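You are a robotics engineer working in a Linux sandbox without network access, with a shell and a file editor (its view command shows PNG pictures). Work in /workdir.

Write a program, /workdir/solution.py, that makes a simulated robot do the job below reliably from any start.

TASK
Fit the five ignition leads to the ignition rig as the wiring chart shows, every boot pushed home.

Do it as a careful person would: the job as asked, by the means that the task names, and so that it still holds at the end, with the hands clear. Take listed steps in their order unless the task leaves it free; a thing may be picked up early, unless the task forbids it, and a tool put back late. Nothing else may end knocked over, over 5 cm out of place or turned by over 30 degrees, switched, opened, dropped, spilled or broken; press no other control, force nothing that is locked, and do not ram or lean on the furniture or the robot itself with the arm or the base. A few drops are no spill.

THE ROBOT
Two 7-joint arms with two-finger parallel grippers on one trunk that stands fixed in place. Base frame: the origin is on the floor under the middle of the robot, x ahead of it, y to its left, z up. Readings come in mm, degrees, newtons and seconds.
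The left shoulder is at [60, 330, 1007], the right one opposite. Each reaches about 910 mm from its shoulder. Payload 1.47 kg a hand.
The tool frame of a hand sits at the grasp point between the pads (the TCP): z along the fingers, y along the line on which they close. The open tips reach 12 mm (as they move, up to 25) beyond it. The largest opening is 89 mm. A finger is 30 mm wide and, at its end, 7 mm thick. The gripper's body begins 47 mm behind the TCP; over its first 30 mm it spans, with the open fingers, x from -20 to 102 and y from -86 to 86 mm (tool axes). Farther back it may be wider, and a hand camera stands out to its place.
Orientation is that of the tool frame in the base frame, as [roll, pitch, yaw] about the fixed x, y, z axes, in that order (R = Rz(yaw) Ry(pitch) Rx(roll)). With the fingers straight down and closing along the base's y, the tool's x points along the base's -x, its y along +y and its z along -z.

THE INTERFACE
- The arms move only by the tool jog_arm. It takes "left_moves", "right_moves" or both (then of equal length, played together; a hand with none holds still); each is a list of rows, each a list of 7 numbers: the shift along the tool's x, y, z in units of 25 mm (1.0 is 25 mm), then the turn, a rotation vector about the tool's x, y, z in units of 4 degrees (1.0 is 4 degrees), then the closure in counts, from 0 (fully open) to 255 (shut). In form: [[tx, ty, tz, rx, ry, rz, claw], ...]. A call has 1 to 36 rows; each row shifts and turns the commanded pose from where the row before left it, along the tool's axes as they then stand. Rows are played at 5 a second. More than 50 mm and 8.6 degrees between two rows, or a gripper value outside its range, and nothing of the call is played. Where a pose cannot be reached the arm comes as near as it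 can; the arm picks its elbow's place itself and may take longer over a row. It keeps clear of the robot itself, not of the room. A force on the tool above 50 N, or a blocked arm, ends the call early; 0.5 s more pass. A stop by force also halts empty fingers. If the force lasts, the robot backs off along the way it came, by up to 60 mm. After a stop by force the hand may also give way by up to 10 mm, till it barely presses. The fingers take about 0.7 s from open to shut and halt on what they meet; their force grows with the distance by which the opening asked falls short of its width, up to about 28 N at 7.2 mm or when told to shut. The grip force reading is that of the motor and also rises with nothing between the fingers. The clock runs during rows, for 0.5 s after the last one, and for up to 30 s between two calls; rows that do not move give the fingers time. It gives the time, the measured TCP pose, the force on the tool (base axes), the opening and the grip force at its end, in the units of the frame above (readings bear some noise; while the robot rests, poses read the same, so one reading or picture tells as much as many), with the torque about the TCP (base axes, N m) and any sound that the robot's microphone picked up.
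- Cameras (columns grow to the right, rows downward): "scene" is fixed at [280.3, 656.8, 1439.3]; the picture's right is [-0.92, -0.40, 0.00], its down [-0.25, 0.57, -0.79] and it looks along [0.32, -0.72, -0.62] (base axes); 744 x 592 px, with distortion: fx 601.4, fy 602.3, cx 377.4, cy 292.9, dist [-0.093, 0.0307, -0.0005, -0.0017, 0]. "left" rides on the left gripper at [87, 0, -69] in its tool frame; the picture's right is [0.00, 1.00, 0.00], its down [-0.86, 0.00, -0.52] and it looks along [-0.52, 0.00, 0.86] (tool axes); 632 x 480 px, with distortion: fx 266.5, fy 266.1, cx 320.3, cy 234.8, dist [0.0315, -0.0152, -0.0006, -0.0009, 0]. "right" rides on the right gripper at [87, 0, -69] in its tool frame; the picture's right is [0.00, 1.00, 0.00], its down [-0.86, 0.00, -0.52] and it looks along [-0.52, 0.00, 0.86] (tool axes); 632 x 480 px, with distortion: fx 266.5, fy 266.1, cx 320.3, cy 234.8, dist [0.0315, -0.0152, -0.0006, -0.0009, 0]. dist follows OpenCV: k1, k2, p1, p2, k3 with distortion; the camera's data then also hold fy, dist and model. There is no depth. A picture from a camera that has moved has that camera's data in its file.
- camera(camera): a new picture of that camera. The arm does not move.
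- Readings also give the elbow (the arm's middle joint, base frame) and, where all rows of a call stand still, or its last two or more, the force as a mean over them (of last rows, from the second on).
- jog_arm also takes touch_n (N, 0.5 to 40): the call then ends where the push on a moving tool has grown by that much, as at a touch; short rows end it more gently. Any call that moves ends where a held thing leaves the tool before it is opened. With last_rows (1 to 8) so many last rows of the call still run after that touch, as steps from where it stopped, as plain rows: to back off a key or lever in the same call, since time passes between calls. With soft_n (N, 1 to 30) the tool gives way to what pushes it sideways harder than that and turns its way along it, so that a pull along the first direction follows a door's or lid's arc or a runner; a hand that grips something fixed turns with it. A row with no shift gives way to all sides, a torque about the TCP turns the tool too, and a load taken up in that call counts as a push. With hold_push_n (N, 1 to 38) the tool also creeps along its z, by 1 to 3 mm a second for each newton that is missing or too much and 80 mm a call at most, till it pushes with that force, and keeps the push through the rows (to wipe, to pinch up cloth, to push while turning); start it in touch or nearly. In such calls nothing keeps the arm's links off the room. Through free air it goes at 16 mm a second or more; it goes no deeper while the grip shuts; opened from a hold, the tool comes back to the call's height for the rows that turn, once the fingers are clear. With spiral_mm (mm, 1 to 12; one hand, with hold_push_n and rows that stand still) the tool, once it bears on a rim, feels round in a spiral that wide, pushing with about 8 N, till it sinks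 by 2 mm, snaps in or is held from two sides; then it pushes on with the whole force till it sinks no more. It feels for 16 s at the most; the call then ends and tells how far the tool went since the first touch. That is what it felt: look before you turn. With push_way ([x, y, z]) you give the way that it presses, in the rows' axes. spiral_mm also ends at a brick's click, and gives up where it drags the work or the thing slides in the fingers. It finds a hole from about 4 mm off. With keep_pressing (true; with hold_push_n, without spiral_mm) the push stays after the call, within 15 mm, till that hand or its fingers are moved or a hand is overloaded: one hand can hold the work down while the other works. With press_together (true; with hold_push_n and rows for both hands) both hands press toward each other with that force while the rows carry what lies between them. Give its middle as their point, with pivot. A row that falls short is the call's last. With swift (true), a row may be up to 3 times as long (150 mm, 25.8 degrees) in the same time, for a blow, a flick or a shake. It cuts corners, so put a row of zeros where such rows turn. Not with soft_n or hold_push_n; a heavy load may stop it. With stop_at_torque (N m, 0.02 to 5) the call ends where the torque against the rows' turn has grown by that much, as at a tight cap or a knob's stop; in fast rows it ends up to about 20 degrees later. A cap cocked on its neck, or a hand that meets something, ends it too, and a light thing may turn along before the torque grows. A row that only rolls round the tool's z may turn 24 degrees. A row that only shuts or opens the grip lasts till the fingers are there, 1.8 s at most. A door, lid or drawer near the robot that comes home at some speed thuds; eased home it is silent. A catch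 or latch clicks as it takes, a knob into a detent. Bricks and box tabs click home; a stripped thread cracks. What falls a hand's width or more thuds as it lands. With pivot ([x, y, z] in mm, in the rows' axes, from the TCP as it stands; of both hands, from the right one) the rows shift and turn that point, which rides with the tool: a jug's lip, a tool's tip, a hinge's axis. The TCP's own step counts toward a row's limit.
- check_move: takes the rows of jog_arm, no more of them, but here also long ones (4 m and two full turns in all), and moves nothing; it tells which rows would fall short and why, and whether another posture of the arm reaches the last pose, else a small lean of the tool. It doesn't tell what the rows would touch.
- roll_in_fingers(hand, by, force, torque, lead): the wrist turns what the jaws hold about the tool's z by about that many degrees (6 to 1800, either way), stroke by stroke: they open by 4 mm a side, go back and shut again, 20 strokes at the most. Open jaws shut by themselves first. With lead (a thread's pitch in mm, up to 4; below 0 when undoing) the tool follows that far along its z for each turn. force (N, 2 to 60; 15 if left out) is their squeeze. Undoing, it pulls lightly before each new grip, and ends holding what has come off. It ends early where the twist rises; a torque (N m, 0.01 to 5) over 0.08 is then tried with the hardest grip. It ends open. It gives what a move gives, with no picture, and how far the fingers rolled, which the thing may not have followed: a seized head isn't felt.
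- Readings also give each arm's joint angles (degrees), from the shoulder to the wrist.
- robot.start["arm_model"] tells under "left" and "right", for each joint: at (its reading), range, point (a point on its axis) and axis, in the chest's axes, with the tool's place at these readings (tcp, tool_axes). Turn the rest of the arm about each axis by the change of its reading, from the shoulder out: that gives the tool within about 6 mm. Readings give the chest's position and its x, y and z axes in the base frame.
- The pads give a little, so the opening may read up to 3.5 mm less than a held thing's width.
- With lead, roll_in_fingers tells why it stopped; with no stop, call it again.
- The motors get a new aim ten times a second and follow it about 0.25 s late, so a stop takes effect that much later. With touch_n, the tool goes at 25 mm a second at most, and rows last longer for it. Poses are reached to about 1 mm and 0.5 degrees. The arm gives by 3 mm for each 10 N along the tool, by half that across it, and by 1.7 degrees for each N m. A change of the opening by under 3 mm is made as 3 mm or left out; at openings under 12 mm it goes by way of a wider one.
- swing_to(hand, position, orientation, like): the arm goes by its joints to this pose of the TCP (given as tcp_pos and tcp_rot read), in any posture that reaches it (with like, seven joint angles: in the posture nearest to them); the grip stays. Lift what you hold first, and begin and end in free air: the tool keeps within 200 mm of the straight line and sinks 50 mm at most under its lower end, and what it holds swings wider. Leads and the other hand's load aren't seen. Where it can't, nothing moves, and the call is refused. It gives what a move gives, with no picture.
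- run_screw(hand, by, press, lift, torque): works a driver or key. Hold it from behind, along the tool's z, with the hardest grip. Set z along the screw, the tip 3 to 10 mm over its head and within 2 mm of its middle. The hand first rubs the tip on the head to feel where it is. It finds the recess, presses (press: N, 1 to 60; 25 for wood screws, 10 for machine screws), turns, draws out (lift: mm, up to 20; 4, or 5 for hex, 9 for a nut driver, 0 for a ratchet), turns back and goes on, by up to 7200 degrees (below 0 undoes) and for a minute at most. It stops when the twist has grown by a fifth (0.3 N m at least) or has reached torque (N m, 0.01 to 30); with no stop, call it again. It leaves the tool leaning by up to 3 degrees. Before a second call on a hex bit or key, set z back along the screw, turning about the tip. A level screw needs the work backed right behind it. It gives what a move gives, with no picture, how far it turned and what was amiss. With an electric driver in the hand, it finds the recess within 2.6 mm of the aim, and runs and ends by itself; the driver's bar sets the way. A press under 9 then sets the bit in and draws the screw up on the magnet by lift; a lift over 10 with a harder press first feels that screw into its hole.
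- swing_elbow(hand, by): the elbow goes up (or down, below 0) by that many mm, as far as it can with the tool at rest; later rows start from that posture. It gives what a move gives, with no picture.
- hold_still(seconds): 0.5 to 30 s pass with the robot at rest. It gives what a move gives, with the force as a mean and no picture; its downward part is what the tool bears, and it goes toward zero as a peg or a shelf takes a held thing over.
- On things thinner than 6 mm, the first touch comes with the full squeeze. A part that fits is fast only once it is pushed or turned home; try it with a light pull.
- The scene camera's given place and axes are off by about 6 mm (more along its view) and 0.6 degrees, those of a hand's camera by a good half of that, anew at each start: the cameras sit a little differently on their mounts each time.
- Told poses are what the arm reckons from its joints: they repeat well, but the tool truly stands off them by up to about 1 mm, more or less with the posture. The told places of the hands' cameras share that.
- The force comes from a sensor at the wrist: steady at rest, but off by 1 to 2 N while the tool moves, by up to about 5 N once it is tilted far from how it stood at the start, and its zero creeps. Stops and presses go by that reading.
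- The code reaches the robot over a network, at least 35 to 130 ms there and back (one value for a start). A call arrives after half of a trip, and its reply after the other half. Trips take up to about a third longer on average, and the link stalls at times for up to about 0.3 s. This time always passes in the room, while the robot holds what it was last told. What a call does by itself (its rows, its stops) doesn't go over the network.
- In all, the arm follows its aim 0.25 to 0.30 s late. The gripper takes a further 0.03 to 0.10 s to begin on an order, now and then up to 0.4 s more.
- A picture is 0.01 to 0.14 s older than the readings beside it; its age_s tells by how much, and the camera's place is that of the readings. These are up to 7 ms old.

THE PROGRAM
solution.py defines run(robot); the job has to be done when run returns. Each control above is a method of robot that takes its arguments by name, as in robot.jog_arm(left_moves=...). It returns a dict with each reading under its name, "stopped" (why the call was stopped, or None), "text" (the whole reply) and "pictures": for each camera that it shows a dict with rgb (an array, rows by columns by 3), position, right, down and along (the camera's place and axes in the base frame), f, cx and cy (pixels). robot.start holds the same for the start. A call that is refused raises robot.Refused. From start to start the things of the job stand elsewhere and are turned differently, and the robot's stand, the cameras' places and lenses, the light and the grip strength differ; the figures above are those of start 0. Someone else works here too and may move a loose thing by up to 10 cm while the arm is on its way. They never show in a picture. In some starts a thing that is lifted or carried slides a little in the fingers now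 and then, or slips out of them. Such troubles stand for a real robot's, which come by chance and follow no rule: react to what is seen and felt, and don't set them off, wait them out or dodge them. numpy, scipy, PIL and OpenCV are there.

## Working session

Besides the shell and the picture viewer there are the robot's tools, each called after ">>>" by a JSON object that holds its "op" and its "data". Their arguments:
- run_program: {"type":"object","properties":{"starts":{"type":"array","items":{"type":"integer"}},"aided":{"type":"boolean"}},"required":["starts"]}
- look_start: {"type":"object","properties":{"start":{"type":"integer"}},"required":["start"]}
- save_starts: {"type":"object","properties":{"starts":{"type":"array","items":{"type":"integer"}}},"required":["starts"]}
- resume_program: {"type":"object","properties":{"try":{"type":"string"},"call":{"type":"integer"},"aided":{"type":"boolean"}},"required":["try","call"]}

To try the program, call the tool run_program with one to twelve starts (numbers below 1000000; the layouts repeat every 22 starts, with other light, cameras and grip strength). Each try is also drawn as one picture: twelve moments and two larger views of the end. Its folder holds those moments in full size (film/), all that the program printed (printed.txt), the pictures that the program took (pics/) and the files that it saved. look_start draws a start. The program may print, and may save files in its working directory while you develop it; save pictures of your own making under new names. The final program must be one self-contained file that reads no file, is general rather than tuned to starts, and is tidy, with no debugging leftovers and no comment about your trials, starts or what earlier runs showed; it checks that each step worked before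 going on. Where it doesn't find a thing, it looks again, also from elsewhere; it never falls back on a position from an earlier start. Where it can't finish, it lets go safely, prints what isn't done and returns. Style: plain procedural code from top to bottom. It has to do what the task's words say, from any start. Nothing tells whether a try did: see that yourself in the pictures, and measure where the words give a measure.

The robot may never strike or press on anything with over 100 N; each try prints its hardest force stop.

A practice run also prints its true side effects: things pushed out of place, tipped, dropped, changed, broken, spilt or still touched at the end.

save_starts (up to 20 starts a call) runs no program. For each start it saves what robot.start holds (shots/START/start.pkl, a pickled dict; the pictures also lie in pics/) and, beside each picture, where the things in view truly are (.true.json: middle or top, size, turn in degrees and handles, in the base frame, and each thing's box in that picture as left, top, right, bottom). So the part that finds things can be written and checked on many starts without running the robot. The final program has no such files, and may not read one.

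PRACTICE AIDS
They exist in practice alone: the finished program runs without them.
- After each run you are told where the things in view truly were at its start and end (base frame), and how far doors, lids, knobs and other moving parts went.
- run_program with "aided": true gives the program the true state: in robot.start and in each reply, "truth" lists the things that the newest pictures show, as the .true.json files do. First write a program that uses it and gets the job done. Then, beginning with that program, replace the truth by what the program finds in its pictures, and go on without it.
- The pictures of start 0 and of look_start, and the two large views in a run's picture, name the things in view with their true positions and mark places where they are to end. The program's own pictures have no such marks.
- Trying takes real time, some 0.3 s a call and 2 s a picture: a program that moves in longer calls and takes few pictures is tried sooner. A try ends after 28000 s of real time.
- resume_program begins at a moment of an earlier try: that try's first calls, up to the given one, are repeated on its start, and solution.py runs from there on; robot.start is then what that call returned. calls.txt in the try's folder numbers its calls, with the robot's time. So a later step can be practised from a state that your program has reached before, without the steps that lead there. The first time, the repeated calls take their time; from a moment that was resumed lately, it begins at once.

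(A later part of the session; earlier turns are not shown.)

```bash
cd /workdir && cat src/j_run.py
```

```text
# ---------------------------------------------------------------- the job

def loose_leads(job, views):
    """The leads that have a boot lying on the bench."""
    job.shares = bench_map(views)
    boots = [boot for boot in find_boots(job.shares)
             if not (boot.centre[0] > -50.0 and abs(direction(boot.heading)[0]) > 0.85
                     and any(abs(boot.centre[1] - SOCKETS[socket]) < 35.0 for socket in job.seated))]
    job.heights = height_map(job, job.shares, boots)
    leads = pair_up(job.shares, boots)
    for lead in leads:
        lead.buried = leads_above(job.shares, lead, leads)
    return leads


def covered_sides(lead, loops):
    """The sides on which a lead's boot lies under these loops. The blue lead's left end may, as it can be drawn out."""
    return {side for side, boot in lead.ends.items()
            if under_loops(boot.centre, loops) > 0.0 and (lead.colour, side) != ("blue", "left")}


def clearing_shift(job, lead, bad_sides, loops):
    if lead.colour == "blue":
        return best_shift_of(job, lead, {"left"}, RED_SOCKETS)
    return best_shift_of(job, lead, bad_sides, loops)


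def has_strayed(job, lead):
    """Whether one end of a lead lies out of sight on the rig or hangs over the bench's front edge."""
    x, y, _ = lead.path[job.shares[..., CHANNEL[lead.colour]][cells_of(lead.path)] > 0.5].T
    return len(lead.ends) == 1 and (np.sum((x > 10.0) & (y > -180.0) & (y < 385.0)) > 8 or np.any(x < FRONT_EDGE - 4.0))


def touches(lead, points, gap):
    return distances(points_of(lead), points).min() < gap


def red_choices(job, sockets, leads):
    """Things (cost, action, its arguments) that could be done next toward fitting a red lead, the topmost first.

    A lead is fitted once both its boots can be taken and its loop will cover no other boot; until then leads are shifted.
    The longer that goes on, the more is left to chance, so that no fruitless shift is repeated for ever.
    """
    def weariness():
        return 0.5 * job.shifts + max(job.shifts + job.setbacks - 3, 0) * job.chance.random()

    loops = job.seated | set(sockets.values())
    covered = [(lead, clearing_shift(job, lead, covered_sides(lead, loops), loops)) for lead in leads if covered_sides(lead, loops)]
    for lead in leads:
        burden = 3.5 * min(lead.buried, 1.3) - lead.path[:, 0].mean() / 100.0
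        if lead.colour == "blue":
            if lead.path[-1, 1] > -350.0 and any(touches(lead, points_of(other), 14.0) for other in leads if other.colour == "red"):
                shift = clearing_shift(job, lead, {"left"}, loops)
                yield burden - 0.7 + 0.15 * shift.cost + weariness(), shift_lead, shift
            continue
        grasps = fitting_grasps(job, lead, sockets)
        shifts = [shift for other, shift in covered if other is not lead]
        burden += len(shifts)
        if len(grasps) == 2:
            yield burden + 4.0 * len(shifts), fit_red, sockets, grasps
        else:
            shifts = [best_shift_of(job, lead, set(HANDS) - set(grasps), loops)]
            shifts += [clearing_shift(job, other, {"left"}, loops) for other in leads if other.colour == "blue"
                       and any(touches(other, boot.centre[None], 26.0) for side, boot in lead.ends.items() if side not in grasps)]
            for grasp in filter(None, (best_grasp(job, hand, boot, job.heights) for hand, boot in lead.ends.items())):
                yield (-4.0 if has_strayed(job, lead) else burden + 3.0) + 2.0 * failures_at(job, grasp.part) + weariness(), hoist, grasp
        for shift in shifts:
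            yield burden + 0.15 * shift.cost + weariness(), shift_lead, shift


def start_red(job, sockets, leads):
    choices = list(red_choices(job, sockets, leads))
    for c in choices: log('   CHOICE', round(c[0], 1), c[1].__name__, *([c[3]['left'].part.centre[:2]] if c[1] is fit_red else [c[2].part.centre[:2]] if c[1] is hoist else [round(c[2].cost, 1)] + ([c[2].grasp.part.centre[:2], c[2].place[:2]] if c[2].cost < np.inf else [])))  #DEV
    cost, action, *arguments = min(choices, key=lambda choice: choice[0], default=(np.inf, None))
    if cost == np.inf:
        raise Setback("no red lead can be taken")
    action(job, *arguments)


def start_blue(job, sockets, leads):
    """Draw the blue lead out to the right of the red loops, and from there plug its left end into the distributor."""
    for lead in leads:
        grasp = fitting_grasps(job, lead, sockets).get("left")
        if grasp and under_loops(grasp.part.centre, job.seated) < (10.0 if job.shifts < 3 else np.inf):
            return fit_blue(job, sockets["left"], grasp, lead)
        shift = clearing_shift(job, lead, {"left"}, job.seated)
        if shift.cost < np.inf:
            return shift_lead(job, shift)
    raise Setback("the blue lead cannot be taken")


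def possible_ends(job, leads, kind):
    """The boots of this kind, each as a lead of its own, that may be the loose end of the half fitted lead; the likeliest first.

    That end has no partner on the bench (which counts 1), and it does not lie where another lead's boot lay (which counts 2).
    """
    ends = [SimpleNamespace(colour=lead.colour, ends={side: boot}, path=lead.path, likelihood=(len(lead.ends) == 1)
                            + 2 * all(length(boot.centre[:2] - place[:2]) > 15.0 for place in job.strangers))
            for lead in leads for side, boot in lead.ends.items() if boot.kind == kind]
    return sorted(ends, key=lambda end: -end.likelihood)


def finish_lead(job, colour, sockets, leads):
    """Fit the loose end of a lead whose other end is in. If that keeps failing, unplug the lead and lay it out afresh."""
    fixed, side = HANDS if sockets["left"] in job.seated else HANDS[::-1]
    hand, socket = hand_for(colour, side), sockets[side]
    job.tries[socket] += 1
    if job.tries[socket] > 7:
        log('   UNPLUG', sockets[fixed])  #DEV
        job.tries[socket] = 0
        return unplug(job, hand_for(colour, fixed), sockets[fixed], colour)
    overhang = pieces_at_edge(job, hand, colour, [lead for lead in leads if len(lead.ends) == 2])
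    for lead in possible_ends(job, leads, kind_for(socket)):
        if lead.likelihood > (2 if overhang and colour == "red" else 0):
            for grasp in fitting_grasps(job, lead, dict.fromkeys(HANDS, socket)).values():
                return fit_red(job, sockets, {side: grasp}) if colour == "red" else fit_blue(job, socket, grasp, lead)
            shift = best_shift_of(job, lead, set(lead.ends), job.seated, anchor=sockets[fixed])
            if shift.cost < np.inf:
                return shift_lead(job, shift)
    for grasp in filter(None, (best_grasp(job, hand, piece, job.heights) for piece in overhang if colour == "blue")):
        return fetch(job, grasp, sockets[fixed])
    job.tries[socket] += 3
    raise Setback(f"the loose end for socket {socket} cannot be taken")


def check_sockets(job, views):
    """Forget boots that are not in their sockets after all. Gives how far those stand out that are not surely home."""
    outs = {socket: standing_out(views, socket) for socket in job.seated}
    log('   OUT', outs)  #DEV
    job.seated = {socket for socket, out in outs.items() if out is not None}
    job.snapped &= job.seated
    return {socket: max(outs[socket], 0.0) for socket in sorted(job.seated) if outs[socket] > 3.0 or socket not in job.snapped}


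def next_step(job, plan):
    """Look at everything and do the next thing that is needed. False if nothing is left to do."""
    views = survey(job)
    for socket, out in check_sockets(job, views).items():
        if job.pushes[socket] < 3:
            log('   REPUSH', socket, out)  #DEV
            job.pushes[socket] += 1
            hand = "left" if socket.isdigit() else "right"
            take_seated(job, hand, socket, "red" if socket in RED_SOCKETS else "blue", out)
            push_home(job, hand, socket)
            release(job, hand)
            if out < 1.5:
                job.snapped.add(socket)
            return True
    for colour, sockets in plan:
        fitted = len(job.seated & set(sockets.values()))
        if fitted < 2:
            job.sockets, leads = sockets, loose_leads(job, views)
            log('STEP', colour, *sockets.values(), fitted, 't', job.reading['t']); log_leads(job, leads)  #DEV
            if fitted:
                finish_lead(job, colour, sockets, [lead for lead in leads if lead.colour == colour])
                return True
            job.strangers = [boot.centre for lead in leads for boot in lead.ends.values()]
            if colour == "red":
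                start_red(job, sockets, leads)
            else:
                start_blue(job, sockets, [lead for lead in leads if lead.colour == colour])
            return True
    return False


def let_go(job):
    while job.held:
        with contextlib.suppress(Setback):
            put_away(job, min(job.held))


def fit_leads(job):
    """Work through the leads, the innermost loop first and the blue lead last."""
    wiring = sorted(read_chart(job), key=lambda pair: SOCKETS[pair[1]])
    plan = [("red", {"left": cylinder, "right": tower}) for tower, cylinder in wiring] + [("blue", {"left": "middle", "right": "coil"})]
    for _ in range(MOST_STEPS):
        try:
            if not next_step(job, plan):
                return
            job.setbacks = 0
        except (Setback, job.robot.Refused) as setback:
            log('SETBACK', setback)  #DEV
            print(f"Trying again, as {setback}.")
            let_go(job)
            job.setbacks += 1
            if job.setbacks >= MOST_SETBACKS:
                break
    raise Stuck("too many tries have failed")


def run(robot):
    job = SimpleNamespace(robot=robot, reading=robot.start, rig=(FIRST_GUESS, np.eye(3)), held={}, seated=set(), snapped=set(),
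                          opening={hand: FULL_OPENING for hand in HANDS}, camera_error={hand: np.zeros(6) for hand in HANDS},
                          shares=None, heights=None, sockets={}, failures=[], strangers=[], snaps=0, shifts=0, setbacks=0,
                          tries=Counter(), pushes=Counter(), chance=np.random.default_rng(0))
    try:
        calibrate(job, find_rig(job))
        fit_leads(job)
    except (Stuck, robot.Refused) as trouble:
        print(f"Giving up: {trouble}.")
        with contextlib.suppress(robot.Refused):
            let_go(job)
            for hand in HANDS:
                withdraw(job, hand)
    missing = [socket for socket in SOCKETS if socket not in job.snapped]
    print(f"Not done: no boot is surely home in {', '.join(missing)}." if missing else "All five leads are fitted.")
```

```bash
cd /workdir && cat src/h_plan.py
```

```text
# ---------------------------------------------------------------- choosing how to hold

def hand_for(colour, side):
    """The left hand serves the cylinder head; the right one the distributor and the coil."""
    return side if colour == "red" else "right"


def reach_to_spare(job, hand, pose):
    """How much farther the arm could go at this pose, without stretching too far or crossing to the other arm's side."""
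    place, axes = pose
    wrist = job.rig[0] + (place - WRIST_BEHIND * axes[:, 2]) @ job.rig[1].T - SHOULDER * [1.0, SIDE[hand], 1.0]
    along = wrist @ job.rig[1] @ axes[:, 2]
    return np.minimum(WRIST_REACH - np.hypot(along, np.sqrt(length(wrist) ** 2 - along ** 2) - WRIST_OFFSET),
                      100.0 + SIDE[hand] * (place[..., 1] - 110.0))


def gripper_points(opening):
    """Points on the gripper's outline in the tool's frame: fingers and their links, camera and motor."""
    levels = np.arange(-60.0, 26.0, 5.0)
    widths = opening / 2 + np.interp(levels, [-53, -43, -35, -25, -10, 5, 25], [53, 49, 35, 28, 15, 8, 7])
    parts = [grid(np.linspace(-1, 1, 5) * (15.0 if z > -15 else 20.0), [-width, width], [z]) for z, width in zip(levels, widths)]
    parts += [grid(np.linspace(20, 102, 7), np.linspace(-30, 30, 5), [-47.0]), grid([-50.0], np.linspace(-35, 35, 6), [-70.0, -110.0])]
    return np.vstack([part.reshape(-1, 3) for part in parts])


def clearance(pose, opening, sockets):
    """How far the gripper stays from the rig and from boots that sit in these sockets."""
    boxes = RIG_BOXES + [(mouth(socket) + [-45, -8, -60], mouth(socket) + [0, 8, 7]) for socket in sockets]
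    points = pose[0] + gripper_points(opening) @ pose[1].T
    return min(length(np.maximum(np.maximum(low - points, points - high), 0.0)).min() for low, high in boxes)


def under_loops(points, sockets):
    """How deep points lie under the loops of cable that hang from these sockets; below 0 a hand can work there freely."""
    ys, (x, y, _) = [SOCKETS[socket] for socket in sockets], np.moveaxis(points, -1, 0)
    return np.minimum(y - min(ys, default=np.inf) + 45.0, max(ys, default=0.0) + 55.0 - y) - 0.8 * np.maximum(-120.0 - x, 0.0)


def draw_path(image, points, value, thickness):
    cv2.polylines(image, [np.stack(cells_of(points)[::-1], -1).astype(np.int32)], False, value, thickness)


def height_map(job, shares, boots):
    """How high things stand above the bench in each cell of its map. Cable among the loops may hang high up."""
    cable = np.where(under_loops(grid(MAP_X, MAP_Y, [BENCH]), job.seated) > 20.0, 30.0, 2.0 * CABLE.radius)
    heights = np.maximum(cable * (shares[..., RED] + shares[..., BLUE] > 0.5), 16.0 * (cv2.blur(shares[..., BROWN], (3, 3)) > 0.6))
    for boot in boots:
        draw_path(heights, point_on(boot, np.array([[boot.kind.front], [boot.kind.tip - 5.0]])), 13.0, 9)
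    return heights


def grasp_on(hand, part, along, lean, roll, heights):
    """A grasp on a boot or a piece of cable, as deep as the bench and the things beside the part allow.

    Its depth is how far the fingertips pass the part's axis; its offset is the part's centre in the tool's frame.
    The hand is turned half round if its wrist cannot point the way that the part does.
    """
    turn = 180.0 * (abs(wrap(part.heading - (135.0 if part.kind == CABLE else 78.0) * SIDE[hand])) > 90.0)
    axes = tool_axes(part.heading + turn, lean + (-part.pitch if turn else part.pitch), roll)
    point, opening = point_on(part, along), 2 * part.kind.radius + 7.0
    depth = 6.5
    for sign, (spread, widths, rise) in itertools.product((-1.0, 1.0), ((15.0, [1.5, 4.0, 6.5], 0.0), (10.0, [10.0, 14.0, 18.0], RIB_START))):
        corners = grid(np.linspace(-spread, spread, 16), sign * (opening / 2 + np.array(widths)), [-rise]).reshape(-1, 3) @ axes.T + point
        room = np.sort(corners[:, 2] - BENCH - heights[cells_of(corners)])
        depth = min(depth, (room[2] - 1.2) / -axes[2, 2])
    place = point - axes[:, 2] * (FINGER_LENGTH - depth)
    return SimpleNamespace(hand=hand, part=part, along=along, turn=turn, lean=lean, roll=roll, opening=opening, depth=depth,
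                           pose=(place, axes), offset=(part.centre - place) @ axes, socket=None)


def pose_holding(grasp, centre, heading, roll=0.0):
    """The tool pose that puts the held part level at this place."""
    axes = tool_axes(heading + grasp.turn, grasp.lean, roll)
    return centre - axes @ grasp.offset, axes


def home_pose(job, grasp, socket, least_reach=20.0):
    """The most upright tool pose with the held boot home in this socket; None if the arm cannot get there."""
    poses = [pose_holding(grasp, mouth(socket) - grasp.part.kind.front * AHEAD, 0.0, -SIDE[grasp.hand] * roll)
             for roll in np.arange(0.0, 25.0, 4.0)]
    poses = [pose for pose in poses if reach_to_spare(job, grasp.hand, pose) > least_reach
             and clearance(pose, grasp.opening - 4.0, job.seated - {socket}) > 0.5]
    return max(poses, key=lambda pose: min(reach_to_spare(job, grasp.hand, pose), 20.0), default=None)


def best_grasp(job, hand, part, heights, socket=None):
    """The best way for a hand to take a part, or None. Given a socket, it has to serve for pushing the boot in there."""
    if socket:
        options, least = itertools.product([0.0, -4.0], [0.0, 5.0, 10.0, -15.0], [0.0, -7.0, 7.0, -14.0, 14.0]), 2.0
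    elif part.kind == CABLE:
        options, least = [(0.0, 0.0, 0.0)], 2.0
    else:
        options, least = itertools.product([0.0, -8.0, 9.0, 18.0], [0.0, 10.0, -15.0], [0.0, -7.0, 7.0, -14.0, 14.0, -21.0, 21.0, -28.0, 28.0]), -1.5
    grasps = []
    for shift, lean, roll in options:
        grasps.append(grasp_on(hand, part, part.kind.grip + shift, lean, roll, heights))
        grasps[-1].cost = (abs(shift) + 1.5 * abs(lean) + 0.5 * abs(roll)) / 20.0 + max(5.5 - grasps[-1].depth, 0.0) / 4.0
    for grasp in sorted(grasps, key=lambda grasp: grasp.cost):
        if (grasp.depth > least and reach_to_spare(job, hand, grasp.pose) > 15.0
                and clearance(grasp.pose, grasp.opening, job.seated) > 3.0 and (not socket or home_pose(job, grasp, socket))):
            return grasp
    return None


def failures_at(job, part):
    return sum(length(part.centre[:2] - place[:2]) < 12.0 for place in job.failures)


def fitting_grasps(job, lead, sockets):
    """Grasps, by side, on those of a lead's boots that can go straight from where they lie into their sockets."""
    grasps = {side: best_grasp(job, hand_for(lead.colour, side), boot, job.heights, sockets[side])
              for side, boot in lead.ends.items() if not failures_at(job, boot)}
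    return {side: grasp for side, grasp in grasps.items() if grasp}


# ---------------------------------------------------------------- choosing where to move a lead that lies badly

def awkwardness(job, hand, centres, headings, heights, loops):
    """How badly a boot would lie for this hand at each of these places, with loops hanging from these sockets; 0 is best."""
    x, y, _ = np.moveaxis(centres, -1, 0)
    bounds = (ramp(x, -95.0, -45.0) * ramp(y, -260.0, -215.0) * ramp(-y, -450.0, -410.0) + ramp(x, -50.0, 20.0)
              + ramp(-x, 215.0, 265.0) + ramp(y, 465.0, 505.0) + ramp(-y, 455.0, 495.0)
              + 1.5 * ramp(under_loops(centres, loops), -20.0, 20.0) + 0.25 * ramp(under_loops(centres, "D2"), -20.0, 40.0)
              + ramp(-reach_to_spare(job, hand, (centres + 18.0 * UP, tool_axes(0.0))), -40.0, 40.0))
    alongs, crowded = np.arange(-35.0, 26.0, 5.0), np.minimum(heights, 16.0)
    return (4.0 * bounds + 1.5 * patch_mean(crowded, centres, headings, alongs, np.arange(-21.0, 22.0, 3.0))
            + patch_mean(crowded, centres, headings, alongs, np.arange(-36.0, 37.0, 3.0))
            + 0.4 * patch_mean(crowded, centres, headings, np.arange(-140.0, -35.0, 5.0), np.arange(-9.0, 10.0, 3.0)))


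def piece_of_cable(colour, place, heading):
    return SimpleNamespace(kind=CABLE, colour=colour, centre=np.r_[place[:2], BENCH + CABLE.radius], heading=heading, pitch=0.0)


def holds_on(job, lead, side):
    """Grasps on the boot at one end of a lead and on the cable behind it, each with how far behind that boot it lies."""
    hand, boot, path = hand_for(lead.colour, side), lead.ends.get(side), lead.path[::int(SIDE[side])]
    free = ((job.shares[..., CHANNEL[lead.colour]][cells_of(path)] > 0.5) & (path[:, 0] > FRONT_EDGE + 15.0)
            & (under_loops(path, job.seated) < 0.0))
    parts = [(boot, 0.0)] if boot else []
    parts += [(piece_of_cable(lead.colour, path[index], heading_of(path[index - 3] - path[index + 3])), 36.0 + index * PATH_STEP)
              for index in range(5, int(0.6 * len(path)), 2) if free[index]]
    holds = []
    for part, behind in parts:
        grasp = best_grasp(job, hand, part, job.heights)
        if grasp:
            grasp.behind = behind
            grasp.cost += 10.0 * failures_at(job, part)
            holds.append(grasp)
    return holds


def pieces_at_edge(job, hand, colour, leads):
    """Pieces of a cable that runs over the bench's front edge and is not one of these leads, the best to take first."""
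    crossings = grid([FRONT_EDGE], np.arange(-420.0, 500.0), [BENCH])
    for lead in leads:
        crossings = crossings[distances(crossings, lead.path) > 12.0]
    headings = SIDE[hand] * np.arange(116.0, 225.0, 4.0)
    seen = np.array([patch_mean(job.shares[..., CHANNEL[colour]], crossings, np.full(len(crossings), heading),
                                np.arange(-44.0, -3.0, 2.0), [-2.5, 0.0, 2.5]) for heading in headings])
    heading, crossing = np.unravel_index(seen.argmax(), seen.shape)
    log('   EDGE', round(seen.max(), 2), crossings[crossing], headings[heading])  #DEV
    pieces = [piece_of_cable(colour, crossings[crossing] - back * direction(headings[heading]), headings[heading])
              for back in (24.0, 37.0, 11.0, 50.0) if seen.max() > 0.45]
    return sorted(pieces, key=lambda piece: failures_at(job, piece))


def best_shift_of(job, lead, bad_sides, loops, anchor=None):
    """The best way to drag a lead so that the boots on its bad sides come to lie well, and the others still do.

    One end is carried to a new place. The stiff cable pulls or pushes the other along, unless that sits in the anchor socket.
    """
    others = job.heights.copy()
    draw_path(others, lead.path, 0.0, 13)
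    for boot in lead.ends.values():
        draw_path(others, point_on(boot, np.array([[boot.kind.tail], [boot.kind.tip]])), 0.0, 25)
    spots = grid(np.arange(-260.0, 1.0, 10.0), np.arange(-480.0, 491.0, 10.0), [BENCH]).reshape(-1, 3)
    best = SimpleNamespace(cost=np.inf)
    for side, far_side in (HANDS, HANDS[::-1]):
        holds = holds_on(job, lead, side) if side in lead.ends or not anchor else []
        if not holds:
            continue
        grasp = min(holds, key=lambda grasp: grasp.cost + grasp.behind / 70.0)
        behind, path = grasp.behind, lead.path[::-int(SIDE[side])] * [1.0, 1.0, 0.0] + BENCH * UP
        far, near = (path[end] + 36.0 * unit(path[end] - path[inner]) for end, inner in ((0, 3), (-1, -4)))
        headings = heading_of(spots - path[len(path) // 3])
        places = spots - behind * direction(headings)
        costs = grasp.cost + behind / 70.0 + length(spots - near) / 250.0 + awkwardness(job, grasp.hand, spots, headings, others, loops)
        costs[(length(spots - near) < 25.0) | (reach_to_spare(job, grasp.hand, (places + 120.0 * UP, tool_axes(0.0))) < 15.0)] = np.inf
        if anchor:
            costs += 10.0 * ramp(length(spots - mouth(anchor)), SPAN[lead.colour] - 70.0, SPAN[lead.colour] - 20.0)
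        else:
            pull, push = length(spots - far) - SPAN[lead.colour], np.maximum(length(near - far) - length(spots - far) - 10.0, 0.0)
            passed = path[np.clip(pull / 2 / PATH_STEP, 0, len(path) - 1).astype(int)]
            followed = np.where(pull[:, None] > 0.0, spots + SPAN[lead.colour] * unit(passed - spots),
                                far + 0.8 * push[:, None] * unit(far - spots))
            after = awkwardness(job, hand_for(lead.colour, far_side), followed, heading_of(passed - spots), others, loops)
            stays = length(followed - far) < (30.0 if far_side in bad_sides else 10.0)
            left_bad = 0.0 if far_side not in bad_sides else 12.0 if side in bad_sides else np.inf
            costs += np.where(stays, left_bad, 0.7 + np.minimum(after, 10.0)) + 6.0 * ramp(push, 0.0, 150.0)
        index = costs.argmin()
        if costs[index] < best.cost:
            sideways = abs((places[index] - grasp.part.centre) @ direction(grasp.part.heading + 90.0))
            best = SimpleNamespace(cost=costs[index], grasp=grasp, place=places[index], heading=headings[index],
                                   height=BENCH + min(38.0 + 0.4 * sideways + 0.5 * behind, 130.0))
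    return best


def spot_aside(job, grasp, anchors):
    """A free place and a heading for the held end of a lead, such that its cable does not spring out over the bench's edge."""
    side = SIDE[grasp.hand]
    y, heading = (SOCKETS[min(anchors)] + side * 0.73 * SPAN[grasp.part.colour], 75.0) if anchors else (125.0 + side * 260.0, 96.0)
    spots = grid(np.arange(-160.0, -109.0, 10.0), y + np.array([-15.0, 0.0, 15.0]), [BENCH]).reshape(-1, 3)
    costs = awkwardness(job, grasp.hand, spots, np.full(len(spots), heading * side), job.heights, job.seated)
    return spots[costs.argmin()], heading * side + grasp.turn
```

```bash
cd /workdir && cat src/b_geom.py src/f_move.py src/g_setup.py src/z_dev.py
```

```text
# ---------------------------------------------------------------- geometry

def length(v):
    return np.linalg.norm(v, axis=-1)


def unit(v):
    return v / np.maximum(length(v), 1e-9)[..., None]


def wrap(angle):
    return (angle + 180.0) % 360.0 - 180.0


def ramp(value, low, high):
    return np.clip((value - low) / (high - low), 0.0, 1.0)


def grid(xs, ys, zs):
    return np.stack(np.meshgrid(xs, ys, zs, indexing="ij"), -1).squeeze()


def direction(heading, pitch=0.0):
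    h, p = np.broadcast_arrays(np.radians(heading), np.radians(pitch))
    return np.stack([np.cos(h) * np.cos(p), np.sin(h) * np.cos(p), np.sin(p)], -1)


def heading_of(v):
    return np.degrees(np.arctan2(v[..., 1], v[..., 0]))


def turn_about_z(angle):
    return Rotation.from_euler("z", angle, degrees=True).as_matrix()


def tool_axes(heading, lean=0.0, roll=0.0):
    """Fingers down with the camera behind them, leaned forward and rolled to the right about the heading."""
    return Rotation.from_euler("ZXY", [heading, roll, -lean], degrees=True).as_matrix() @ np.diag([-1.0, 1.0, -1.0])


def tool_angles(hand, axes):
    """Heading, lean and roll of these axes, with the heading in the range that this hand's wrist can turn through."""
    heading, roll, lean = Rotation.from_matrix(axes @ np.diag([-1.0, 1.0, -1.0])).as_euler("ZXY", degrees=True)
    return np.array([160.0 * SIDE[hand] + wrap(heading - 160.0 * SIDE[hand]), -lean, roll])


def angle_between(axes, other):
    return float(np.degrees(Rotation.from_matrix(axes.T @ other).magnitude()))


def compose(frame, pose):
    """A pose that is given in a frame, as seen from outside that frame."""
    return frame[0] + frame[1] @ pose[0], frame[1] @ pose[1]


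def relative(frame, pose):
    """A pose as seen from a frame."""
    return frame[1].T @ (pose[0] - frame[0]), frame[1].T @ pose[1]


def shifted(pose, shift):
    return pose[0] + shift, pose[1]


def mouth(socket):
    return SOCKETS[socket] * LEFT


# ---------------------------------------------------------------- pictures

def view_of(picture, error, rig):
    """A picture with its camera's pose in the rig's frame, corrected by the camera's mounting error."""
    told = np.asarray(picture["position"]), np.stack([picture["right"], picture["down"], picture["along"]], 1)
    place, axes = relative(rig, compose(told, (error[:3], Rotation.from_rotvec(error[3:], degrees=True).as_matrix())))
    return SimpleNamespace(rgb=picture["rgb"], place=place, axes=axes, focal=np.array([picture["f"], picture["fy"]]),
                           centre=np.array([picture["cx"], picture["cy"]]), dist=np.asarray(picture["dist"], float))


def project(view, points):
    """Pixels of points; those behind or far beside the camera land outside the picture."""
    q = (points - view.place) @ view.axes
    depth = np.maximum(q[..., 2], 1.0)
    x, y = np.clip(q[..., 0] / depth, -1.6, 1.6), np.clip(q[..., 1] / depth, -1.3, 1.3)
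    k1, k2, p1, p2, _ = view.dist
    r2 = x * x + y * y
    gain = 1 + k1 * r2 + k2 * r2 * r2
    u = x * gain + 2 * p1 * x * y + p2 * (r2 + 2 * x * x)
    v = y * gain + p1 * (r2 + 2 * y * y) + 2 * p2 * x * y
    return np.stack([u, v], -1) * view.focal + view.centre


def in_picture(view, points, margin=0.0):
    pixels = project(view, points)
    return np.all((pixels >= margin) & (pixels <= np.array(view.rgb.shape[1::-1]) - 1 - margin), -1)


def sample(image, pixels):
    """Values of an image at a two-dimensional array of pixels."""
    return cv2.remap(image, pixels.astype(np.float32), None, cv2.INTER_LINEAR)


def blurred(image, sigma):
    return cv2.GaussianBlur(image.astype(np.float32), (0, 0), sigma)


def bench_colour(view):
    """The colour of the bench's grey top in this picture."""
    points = grid(np.arange(-270.0, 0.0, 4.0), np.arange(-460.0, 520.0, 4.0), [BENCH])
    colours = sample(view.rgb, project(view, points)).reshape(-1, 3).astype(np.float32)
    colours = colours[colours.min(1) > np.maximum(40.0, 0.7 * colours.max(1))]
    return np.median(colours, 0) if len(colours) > 30 else np.full(3, 160.0, np.float32)


def colour_shares(rgb, grey):
    """How far each pixel shows each of the COLOURS, and the shine and whitish gloss along the top of a cable, from 0 to 1."""
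    red, green, blue = np.moveaxis(np.log(blurred(rgb, 0.6) / grey + 0.03), -1, 0)
    hue, saturation = np.degrees(np.arctan2(green - blue, red - green)), np.hypot(green - blue, red - green)
    shares = [ramp(tolerance - np.abs(wrap(hue - middle)), -4.0, 4.0) * ramp(saturation, least - 0.15, least + 0.15)
              for middle, tolerance, least in COLOURS.values()]
    for own, cable in ((1.0 * rgb[..., 0], shares[RED]), (1.0 * rgb[..., 2], shares[BLUE])):
        for lit in (own * ramp(cable, 0.3, 0.8), (own + rgb[..., 1]) * ramp(blurred(cable, 0.8), 0.75, 0.95)):
            shares.append(ramp(lit / np.maximum(cv2.dilate(lit, np.ones((9, 9))), 40.0), 0.7, 0.97))
    return np.dstack(shares).astype(np.float32)


# ---------------------------------------------------------------- moving the arms

def pose_of(job, hand):
    rotation = Rotation.from_euler("xyz", job.reading[hand + "_tcp_rot"], degrees=True)
    return relative(job.rig, (np.array(job.reading[hand + "_tcp_pos"], float), rotation.as_matrix()))


def force_on(job, hand):
    return job.rig[1].T @ np.array(job.reading[hand + "_contact_force"], float)


def rows_along(track, opening):
    """Rows that lead along a track, each point of which is a place followed by heading, lean and roll."""
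    poses = [(point[:3], tool_axes(*point[3:])) for point in track]
    steps = [relative(pose, following) for pose, following in zip(poses, poses[1:])]
    return [[*(shift / 25.0).tolist(), *(Rotation.from_matrix(turn).as_rotvec(degrees=True) / 4.0).tolist(),
             255.0 * (1.0 - opening / FULL_OPENING)] for shift, turn in steps]


def play(job, rows, **options):
    """Play rows for one hand or both. True if nothing stopped them; a Setback if a hand lost what it held."""
    for first in range(0, max(map(len, rows.values())), 36):
        job.reading = job.robot.jog_arm(**{hand + "_moves": rows[hand][first:first + 36] for hand in rows}, **options)
        trace(job, rows, options)  #DEV
        job.snaps += "snap" in job.reading["text"]
        lost = [hand for hand, grasp in job.held.items() if job.reading[hand + "_width"] < 0.8 * grasp.part.kind.radius]
        for hand in lost:
            del job.held[hand]
        if lost:
            raise Setback(f"the lead slipped out of the {lost[0]} hand")
        if job.reading["stopped"]:
            return False
    return True


def try_move(job, goals, step=45.0, rest=0, **options):
    """Move hands together, each straight to its goal. True if they got there."""
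    ways = {hand: np.array([np.r_[place, tool_angles(hand, axes)] for place, axes in (pose_of(job, hand), goal)])
            for hand, goal in goals.items()}
    count = max(max(length((end - start)[:3]) / step, length((end - start)[3:]) / 7.0) for start, end in ways.values())
    weights = np.r_[0.4, np.ones(int(np.ceil(count))), 0.4] if count > 1 else np.ones(1)
    shares = np.r_[0.0, np.cumsum(weights) / weights.sum(), np.ones(rest)]
    rows = {hand: rows_along(start + np.outer(shares, end - start), job.opening[hand]) for hand, (start, end) in ways.items()}
    return play(job, rows, **options) and all(
        length(pose_of(job, hand)[0] - place) < 8.0 and angle_between(pose_of(job, hand)[1], axes) < 4.0
        for hand, (place, axes) in goals.items())


def move(job, goals, **options):
    if not try_move(job, goals, **options):
        raise Setback(job.reading["stopped"] or "an arm fell short of its goal")


def nudge(job, hand, shift, **options):
    return try_move(job, {hand: shifted(pose_of(job, hand), shift)}, **options)


def set_opening(job, hand, opening):
    job.opening[hand] = opening
    nudge(job, hand, np.zeros(3), rest=1)


def swing(job, hand, pose):
    """Bring an empty hand that is in free air to a pose, with its arm's joints far from their ends."""
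    place, axes = compose(job.rig, pose)
    try:
        job.reading = job.robot.swing_to(hand=hand, position=place.tolist(), like=EASY_JOINTS,
                                         orientation=Rotation.from_matrix(axes).as_euler("xyz", degrees=True).tolist())
        trace(job, [hand], {})  #DEV
    except job.robot.Refused as refusal:  #DEV
        log('REFUSED', refusal); try_move(job, {hand: pose})  #DEV
    except job.robot.Refused:
        try_move(job, {hand: pose})


def withdraw(job, hand):
    """Draw an empty hand back along its fingers, lift it over the rig and take it to its resting pose."""
    if pose_of(job, hand)[0][2] < 50.0:
        nudge(job, hand, -28.0 * pose_of(job, hand)[1][:, 2], step=15.0)
    if pose_of(job, hand)[0][2] < 45.0:
        nudge(job, hand, (60.0 - pose_of(job, hand)[0][2]) * UP, step=25.0)
    job.opening[hand] = FULL_OPENING
    arrived = try_move(job, {hand: resting_pose(hand)})
    joints = job.reading[hand + "_joint angles"]
    if not arrived or abs(joints[2]) > 45.0 or joints[6] > 0.0:
        swing(job, hand, resting_pose(hand))


def look(job, hand):
    view = view_of(take_picture(job, hand), job.camera_error[hand], job.rig)
    view.shares = colour_shares(view.rgb, bench_colour(view))
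    return view


def take_picture(job, hand):
    return keep(job, hand, job.robot.camera(camera=hand))  #DEV
    return job.robot.camera(camera=hand)["pictures"][hand]


def pose_looking_at(target, axes, distance):
    """The tool pose whose camera has the target in the middle of its picture."""
    return target - axes @ (CAMERA_MOUNT + distance * CAMERA_AXIS), axes


def pose_over(hand, x, y):
    """The tool pose whose camera looks down on the bench from high over this spot."""
    axes = tool_axes(8.0 * SIDE[hand], -8.0)
    return np.array([x, y, 271.0]) - axes @ CAMERA_MOUNT, axes


def resting_pose(hand):
    return pose_over(hand, -200.0, 100.0 + 330.0 * SIDE[hand])


# ---------------------------------------------------------------- getting to know the place

def find_rig(job):
    """Find the distributor from above and make sure of it by the rings of its towers."""
    for hand in HANDS:
        swing(job, hand, shifted(resting_pose(hand), 40.0 * UP))
    for x, y in ((-120.0, -5.0), (-80.0, -185.0), (-80.0, 145.0), (0.0, -35.0), (-200.0, -35.0)):
        try_move(job, {"right": (np.array([x, y, 232.0]), tool_axes(0.0, 20.0))}, rest=1)
        origin = find_cap(look(job, "right"))
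        if origin is None:
            continue
        try_move(job, {"right": pose_looking_at(origin + mouth("C"), tool_axes(0.0, 22.0), 205.0)}, rest=2)
        picture = take_picture(job, "right")
        rings, rig = find_rings(picture, job.camera_error["right"], compose(job.rig, (origin, np.eye(3))),
                                np.arange(-20.0, 21.0, 2.5), np.arange(-9.0, 10.0, 3.0))
        log('guess', origin, rig[0], list(rings))  #DEV
        if len(rings) >= 4:
            job.rig = rig
            return [("right", picture, rings)]
    raise Stuck("the ignition rig was not found")


def calibrate(job, sightings):
    """Look at the sockets from several sides with each hand; this places the rig and the cameras exactly."""
    for hand, along in (("right", -30.0), ("left", 235.0)):
        side, good = SIDE[hand], 0
        for heading, lean, roll, distance in ((0, 12, 25, 195), (0, 38, 0, 150), (25, 25, 0, 165), (0, 12, -22, 200),
                                              (0, 8, 0, 185), (12, 30, 15, 180), (0, 25, -12, 180), (0, 20, 0, 175)):
            axes = tool_axes(side * heading, lean, side * roll)
            try_move(job, {hand: pose_looking_at(along * LEFT, axes, distance)}, rest=2)
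            picture = take_picture(job, hand)
            rings, _ = find_rings(picture, job.camera_error[hand], job.rig, np.arange(-12.0, 13.0, 2.0))
            if len(rings) >= 3:
                sightings.append((hand, picture, rings))
                good += 1
                miss = adjust(job, sightings)
                log(hand, list(rings), round(miss, 2), job.rig[0].round(1), job.camera_error[hand].round(2))  #DEV
                if good >= 5 and miss < 0.6:
                    break
        withdraw(job, hand)
        if good < 3:
            raise Stuck(f"the {hand} hand's camera does not see the rig's sockets")


def read_chart(job):
    """The pairs (tower, cylinder) that the red leads are to join."""
    for x, y, z, lean in ((40, 110, 200, 45), (10, 20, 200, 50), (10, 160, 220, 45), (-40, 80, 180, 55), (60, 60, 230, 35)):
        try_move(job, {"right": (np.array([x, y, z], float), tool_axes(0.0, lean))}, rest=1)
        wiring = wiring_in(look(job, "right"))
        if wiring:
            return wiring
    raise Stuck("the wiring chart could not be read")


def survey(job):
    """Pictures of the whole bench, taken with both hands; after a setback, from somewhat different places."""
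    views, (ahead, left) = [], ((0.0, 0.0), (0.0, 0.0), (25.0, -40.0), (-20.0, 35.0))[job.setbacks % 4]
    for hand in HANDS:
        withdraw(job, hand)
    for hand in HANDS:
        for y in (110.0, 330.0):
            try_move(job, {hand: pose_over(hand, ahead - 200.0, left + 100.0 + y * SIDE[hand])}, rest=1)
            views.append(look(job, hand))
    return views


def log(*a):
    with open('log.txt', 'a') as f:
        with np.printoptions(precision=1, suppress=True, linewidth=200):
            print(*a, file=f)


def callers(depth, count=4):
    import sys
    f = sys._getframe(depth); names = []
    while f is not None and len(names) < count:
        if f.f_code.co_name not in ('play', 'try_move', 'move', 'nudge', '<module>', '<listcomp>', 'take_picture', 'look'):
            names.append(f.f_code.co_name)
        f = f.f_back
    return names


def trace(job, rows, options):
    r = job.reading
    job.calls = getattr(job, 'calls', 0) + 1
    extra = [l[:200] for l in r['text'].split('\n') if not l.startswith(('t:', 'left_', 'right_', 'chest', 'stopped')) and 'joints allow' not in l]
    parts = []
    for hand in rows:
        p, a = pose_of(job, hand)
        e = Rotation.from_matrix(a @ np.diag([-1., 1, -1])).as_euler('ZXY', degrees=True)
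        parts += [hand[0].upper(), p, np.array([e[0], -e[2], e[1]]), 'F', force_on(job, hand), 'w', r[hand + '_width'], 'J', np.rint(r[hand + '_joint angles']).astype(int)]
    log('  #%d' % job.calls, r['t'], callers(2, 1)[0], *parts, (r['stopped'] or '')[11:90], extra or '')


def keep(job, hand, reply):
    import pickle
    job.count = getattr(job, 'count', 0) + 1
    job.calls = getattr(job, 'calls', 0) + 1
    names = callers(2)
    p = dict(reply['pictures'][hand]); p['rgb'] = cv2.imencode('.png', p['rgb'])[1]
    pickle.dump(dict(cam=hand, picture=p, truth=reply.get('truth'), reading={k: v for k, v in job.reading.items() if k not in ('pictures', 'truth')},
                     error=job.camera_error[hand], rig=job.rig, held=dict(job.held), seated=sorted(job.seated),
                     tag=' '.join(names)), open('snap%03d.pkl' % job.count, 'wb'))
    log('  #%d pic' % job.calls, job.count, hand, names[:2])
    job.truth = reply.get('truth')
    return reply['pictures'][hand]


def true_boot(job, near):
    t = job.truth
    if not t:
        return None
    t = t['things'] if isinstance(t, dict) else t
    boots = [dict(b, c=relative(job.rig, (np.array(b['centre'], float), np.eye(3)))[0]) for b in t if 'boot' in b['name']]
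    return min(boots, key=lambda b: length(b['c'] - near)) if boots else None


def log_truth(job, tag, boot):
    b = true_boot(job, boot.centre)
    if b:
        log('   TRUTH', tag, boot.kind.radius, 'est', boot.centre, round(boot.heading, 1), round(boot.pitch, 1), 'err(along,across,z)',
            (boot.centre - b['c']) @ turn_about_z(boot.heading), 'yaw', b['yaw'], 'tilt', b['tilt'])


def log_held(job, hand, tag):
    place, axes = pose_of(job, hand)
    g = job.held[hand]
    b = true_boot(job, place + axes @ g.offset)
    if b:
        log('   HELD', tag, hand, 'assumed', g.offset, g.lean, 'true-assumed', (b['c'] - place) @ axes - g.offset, 'yaw', b['yaw'], 'tilt', b['tilt'])


def log_leads(job, leads):
    for lead in leads:
        log('   LEAD', lead.colour, 'bur', round(lead.buried, 1), *[(h[0], b.centre[:2].round().tolist(), int(b.heading)) for h, b in lead.ends.items()])
```

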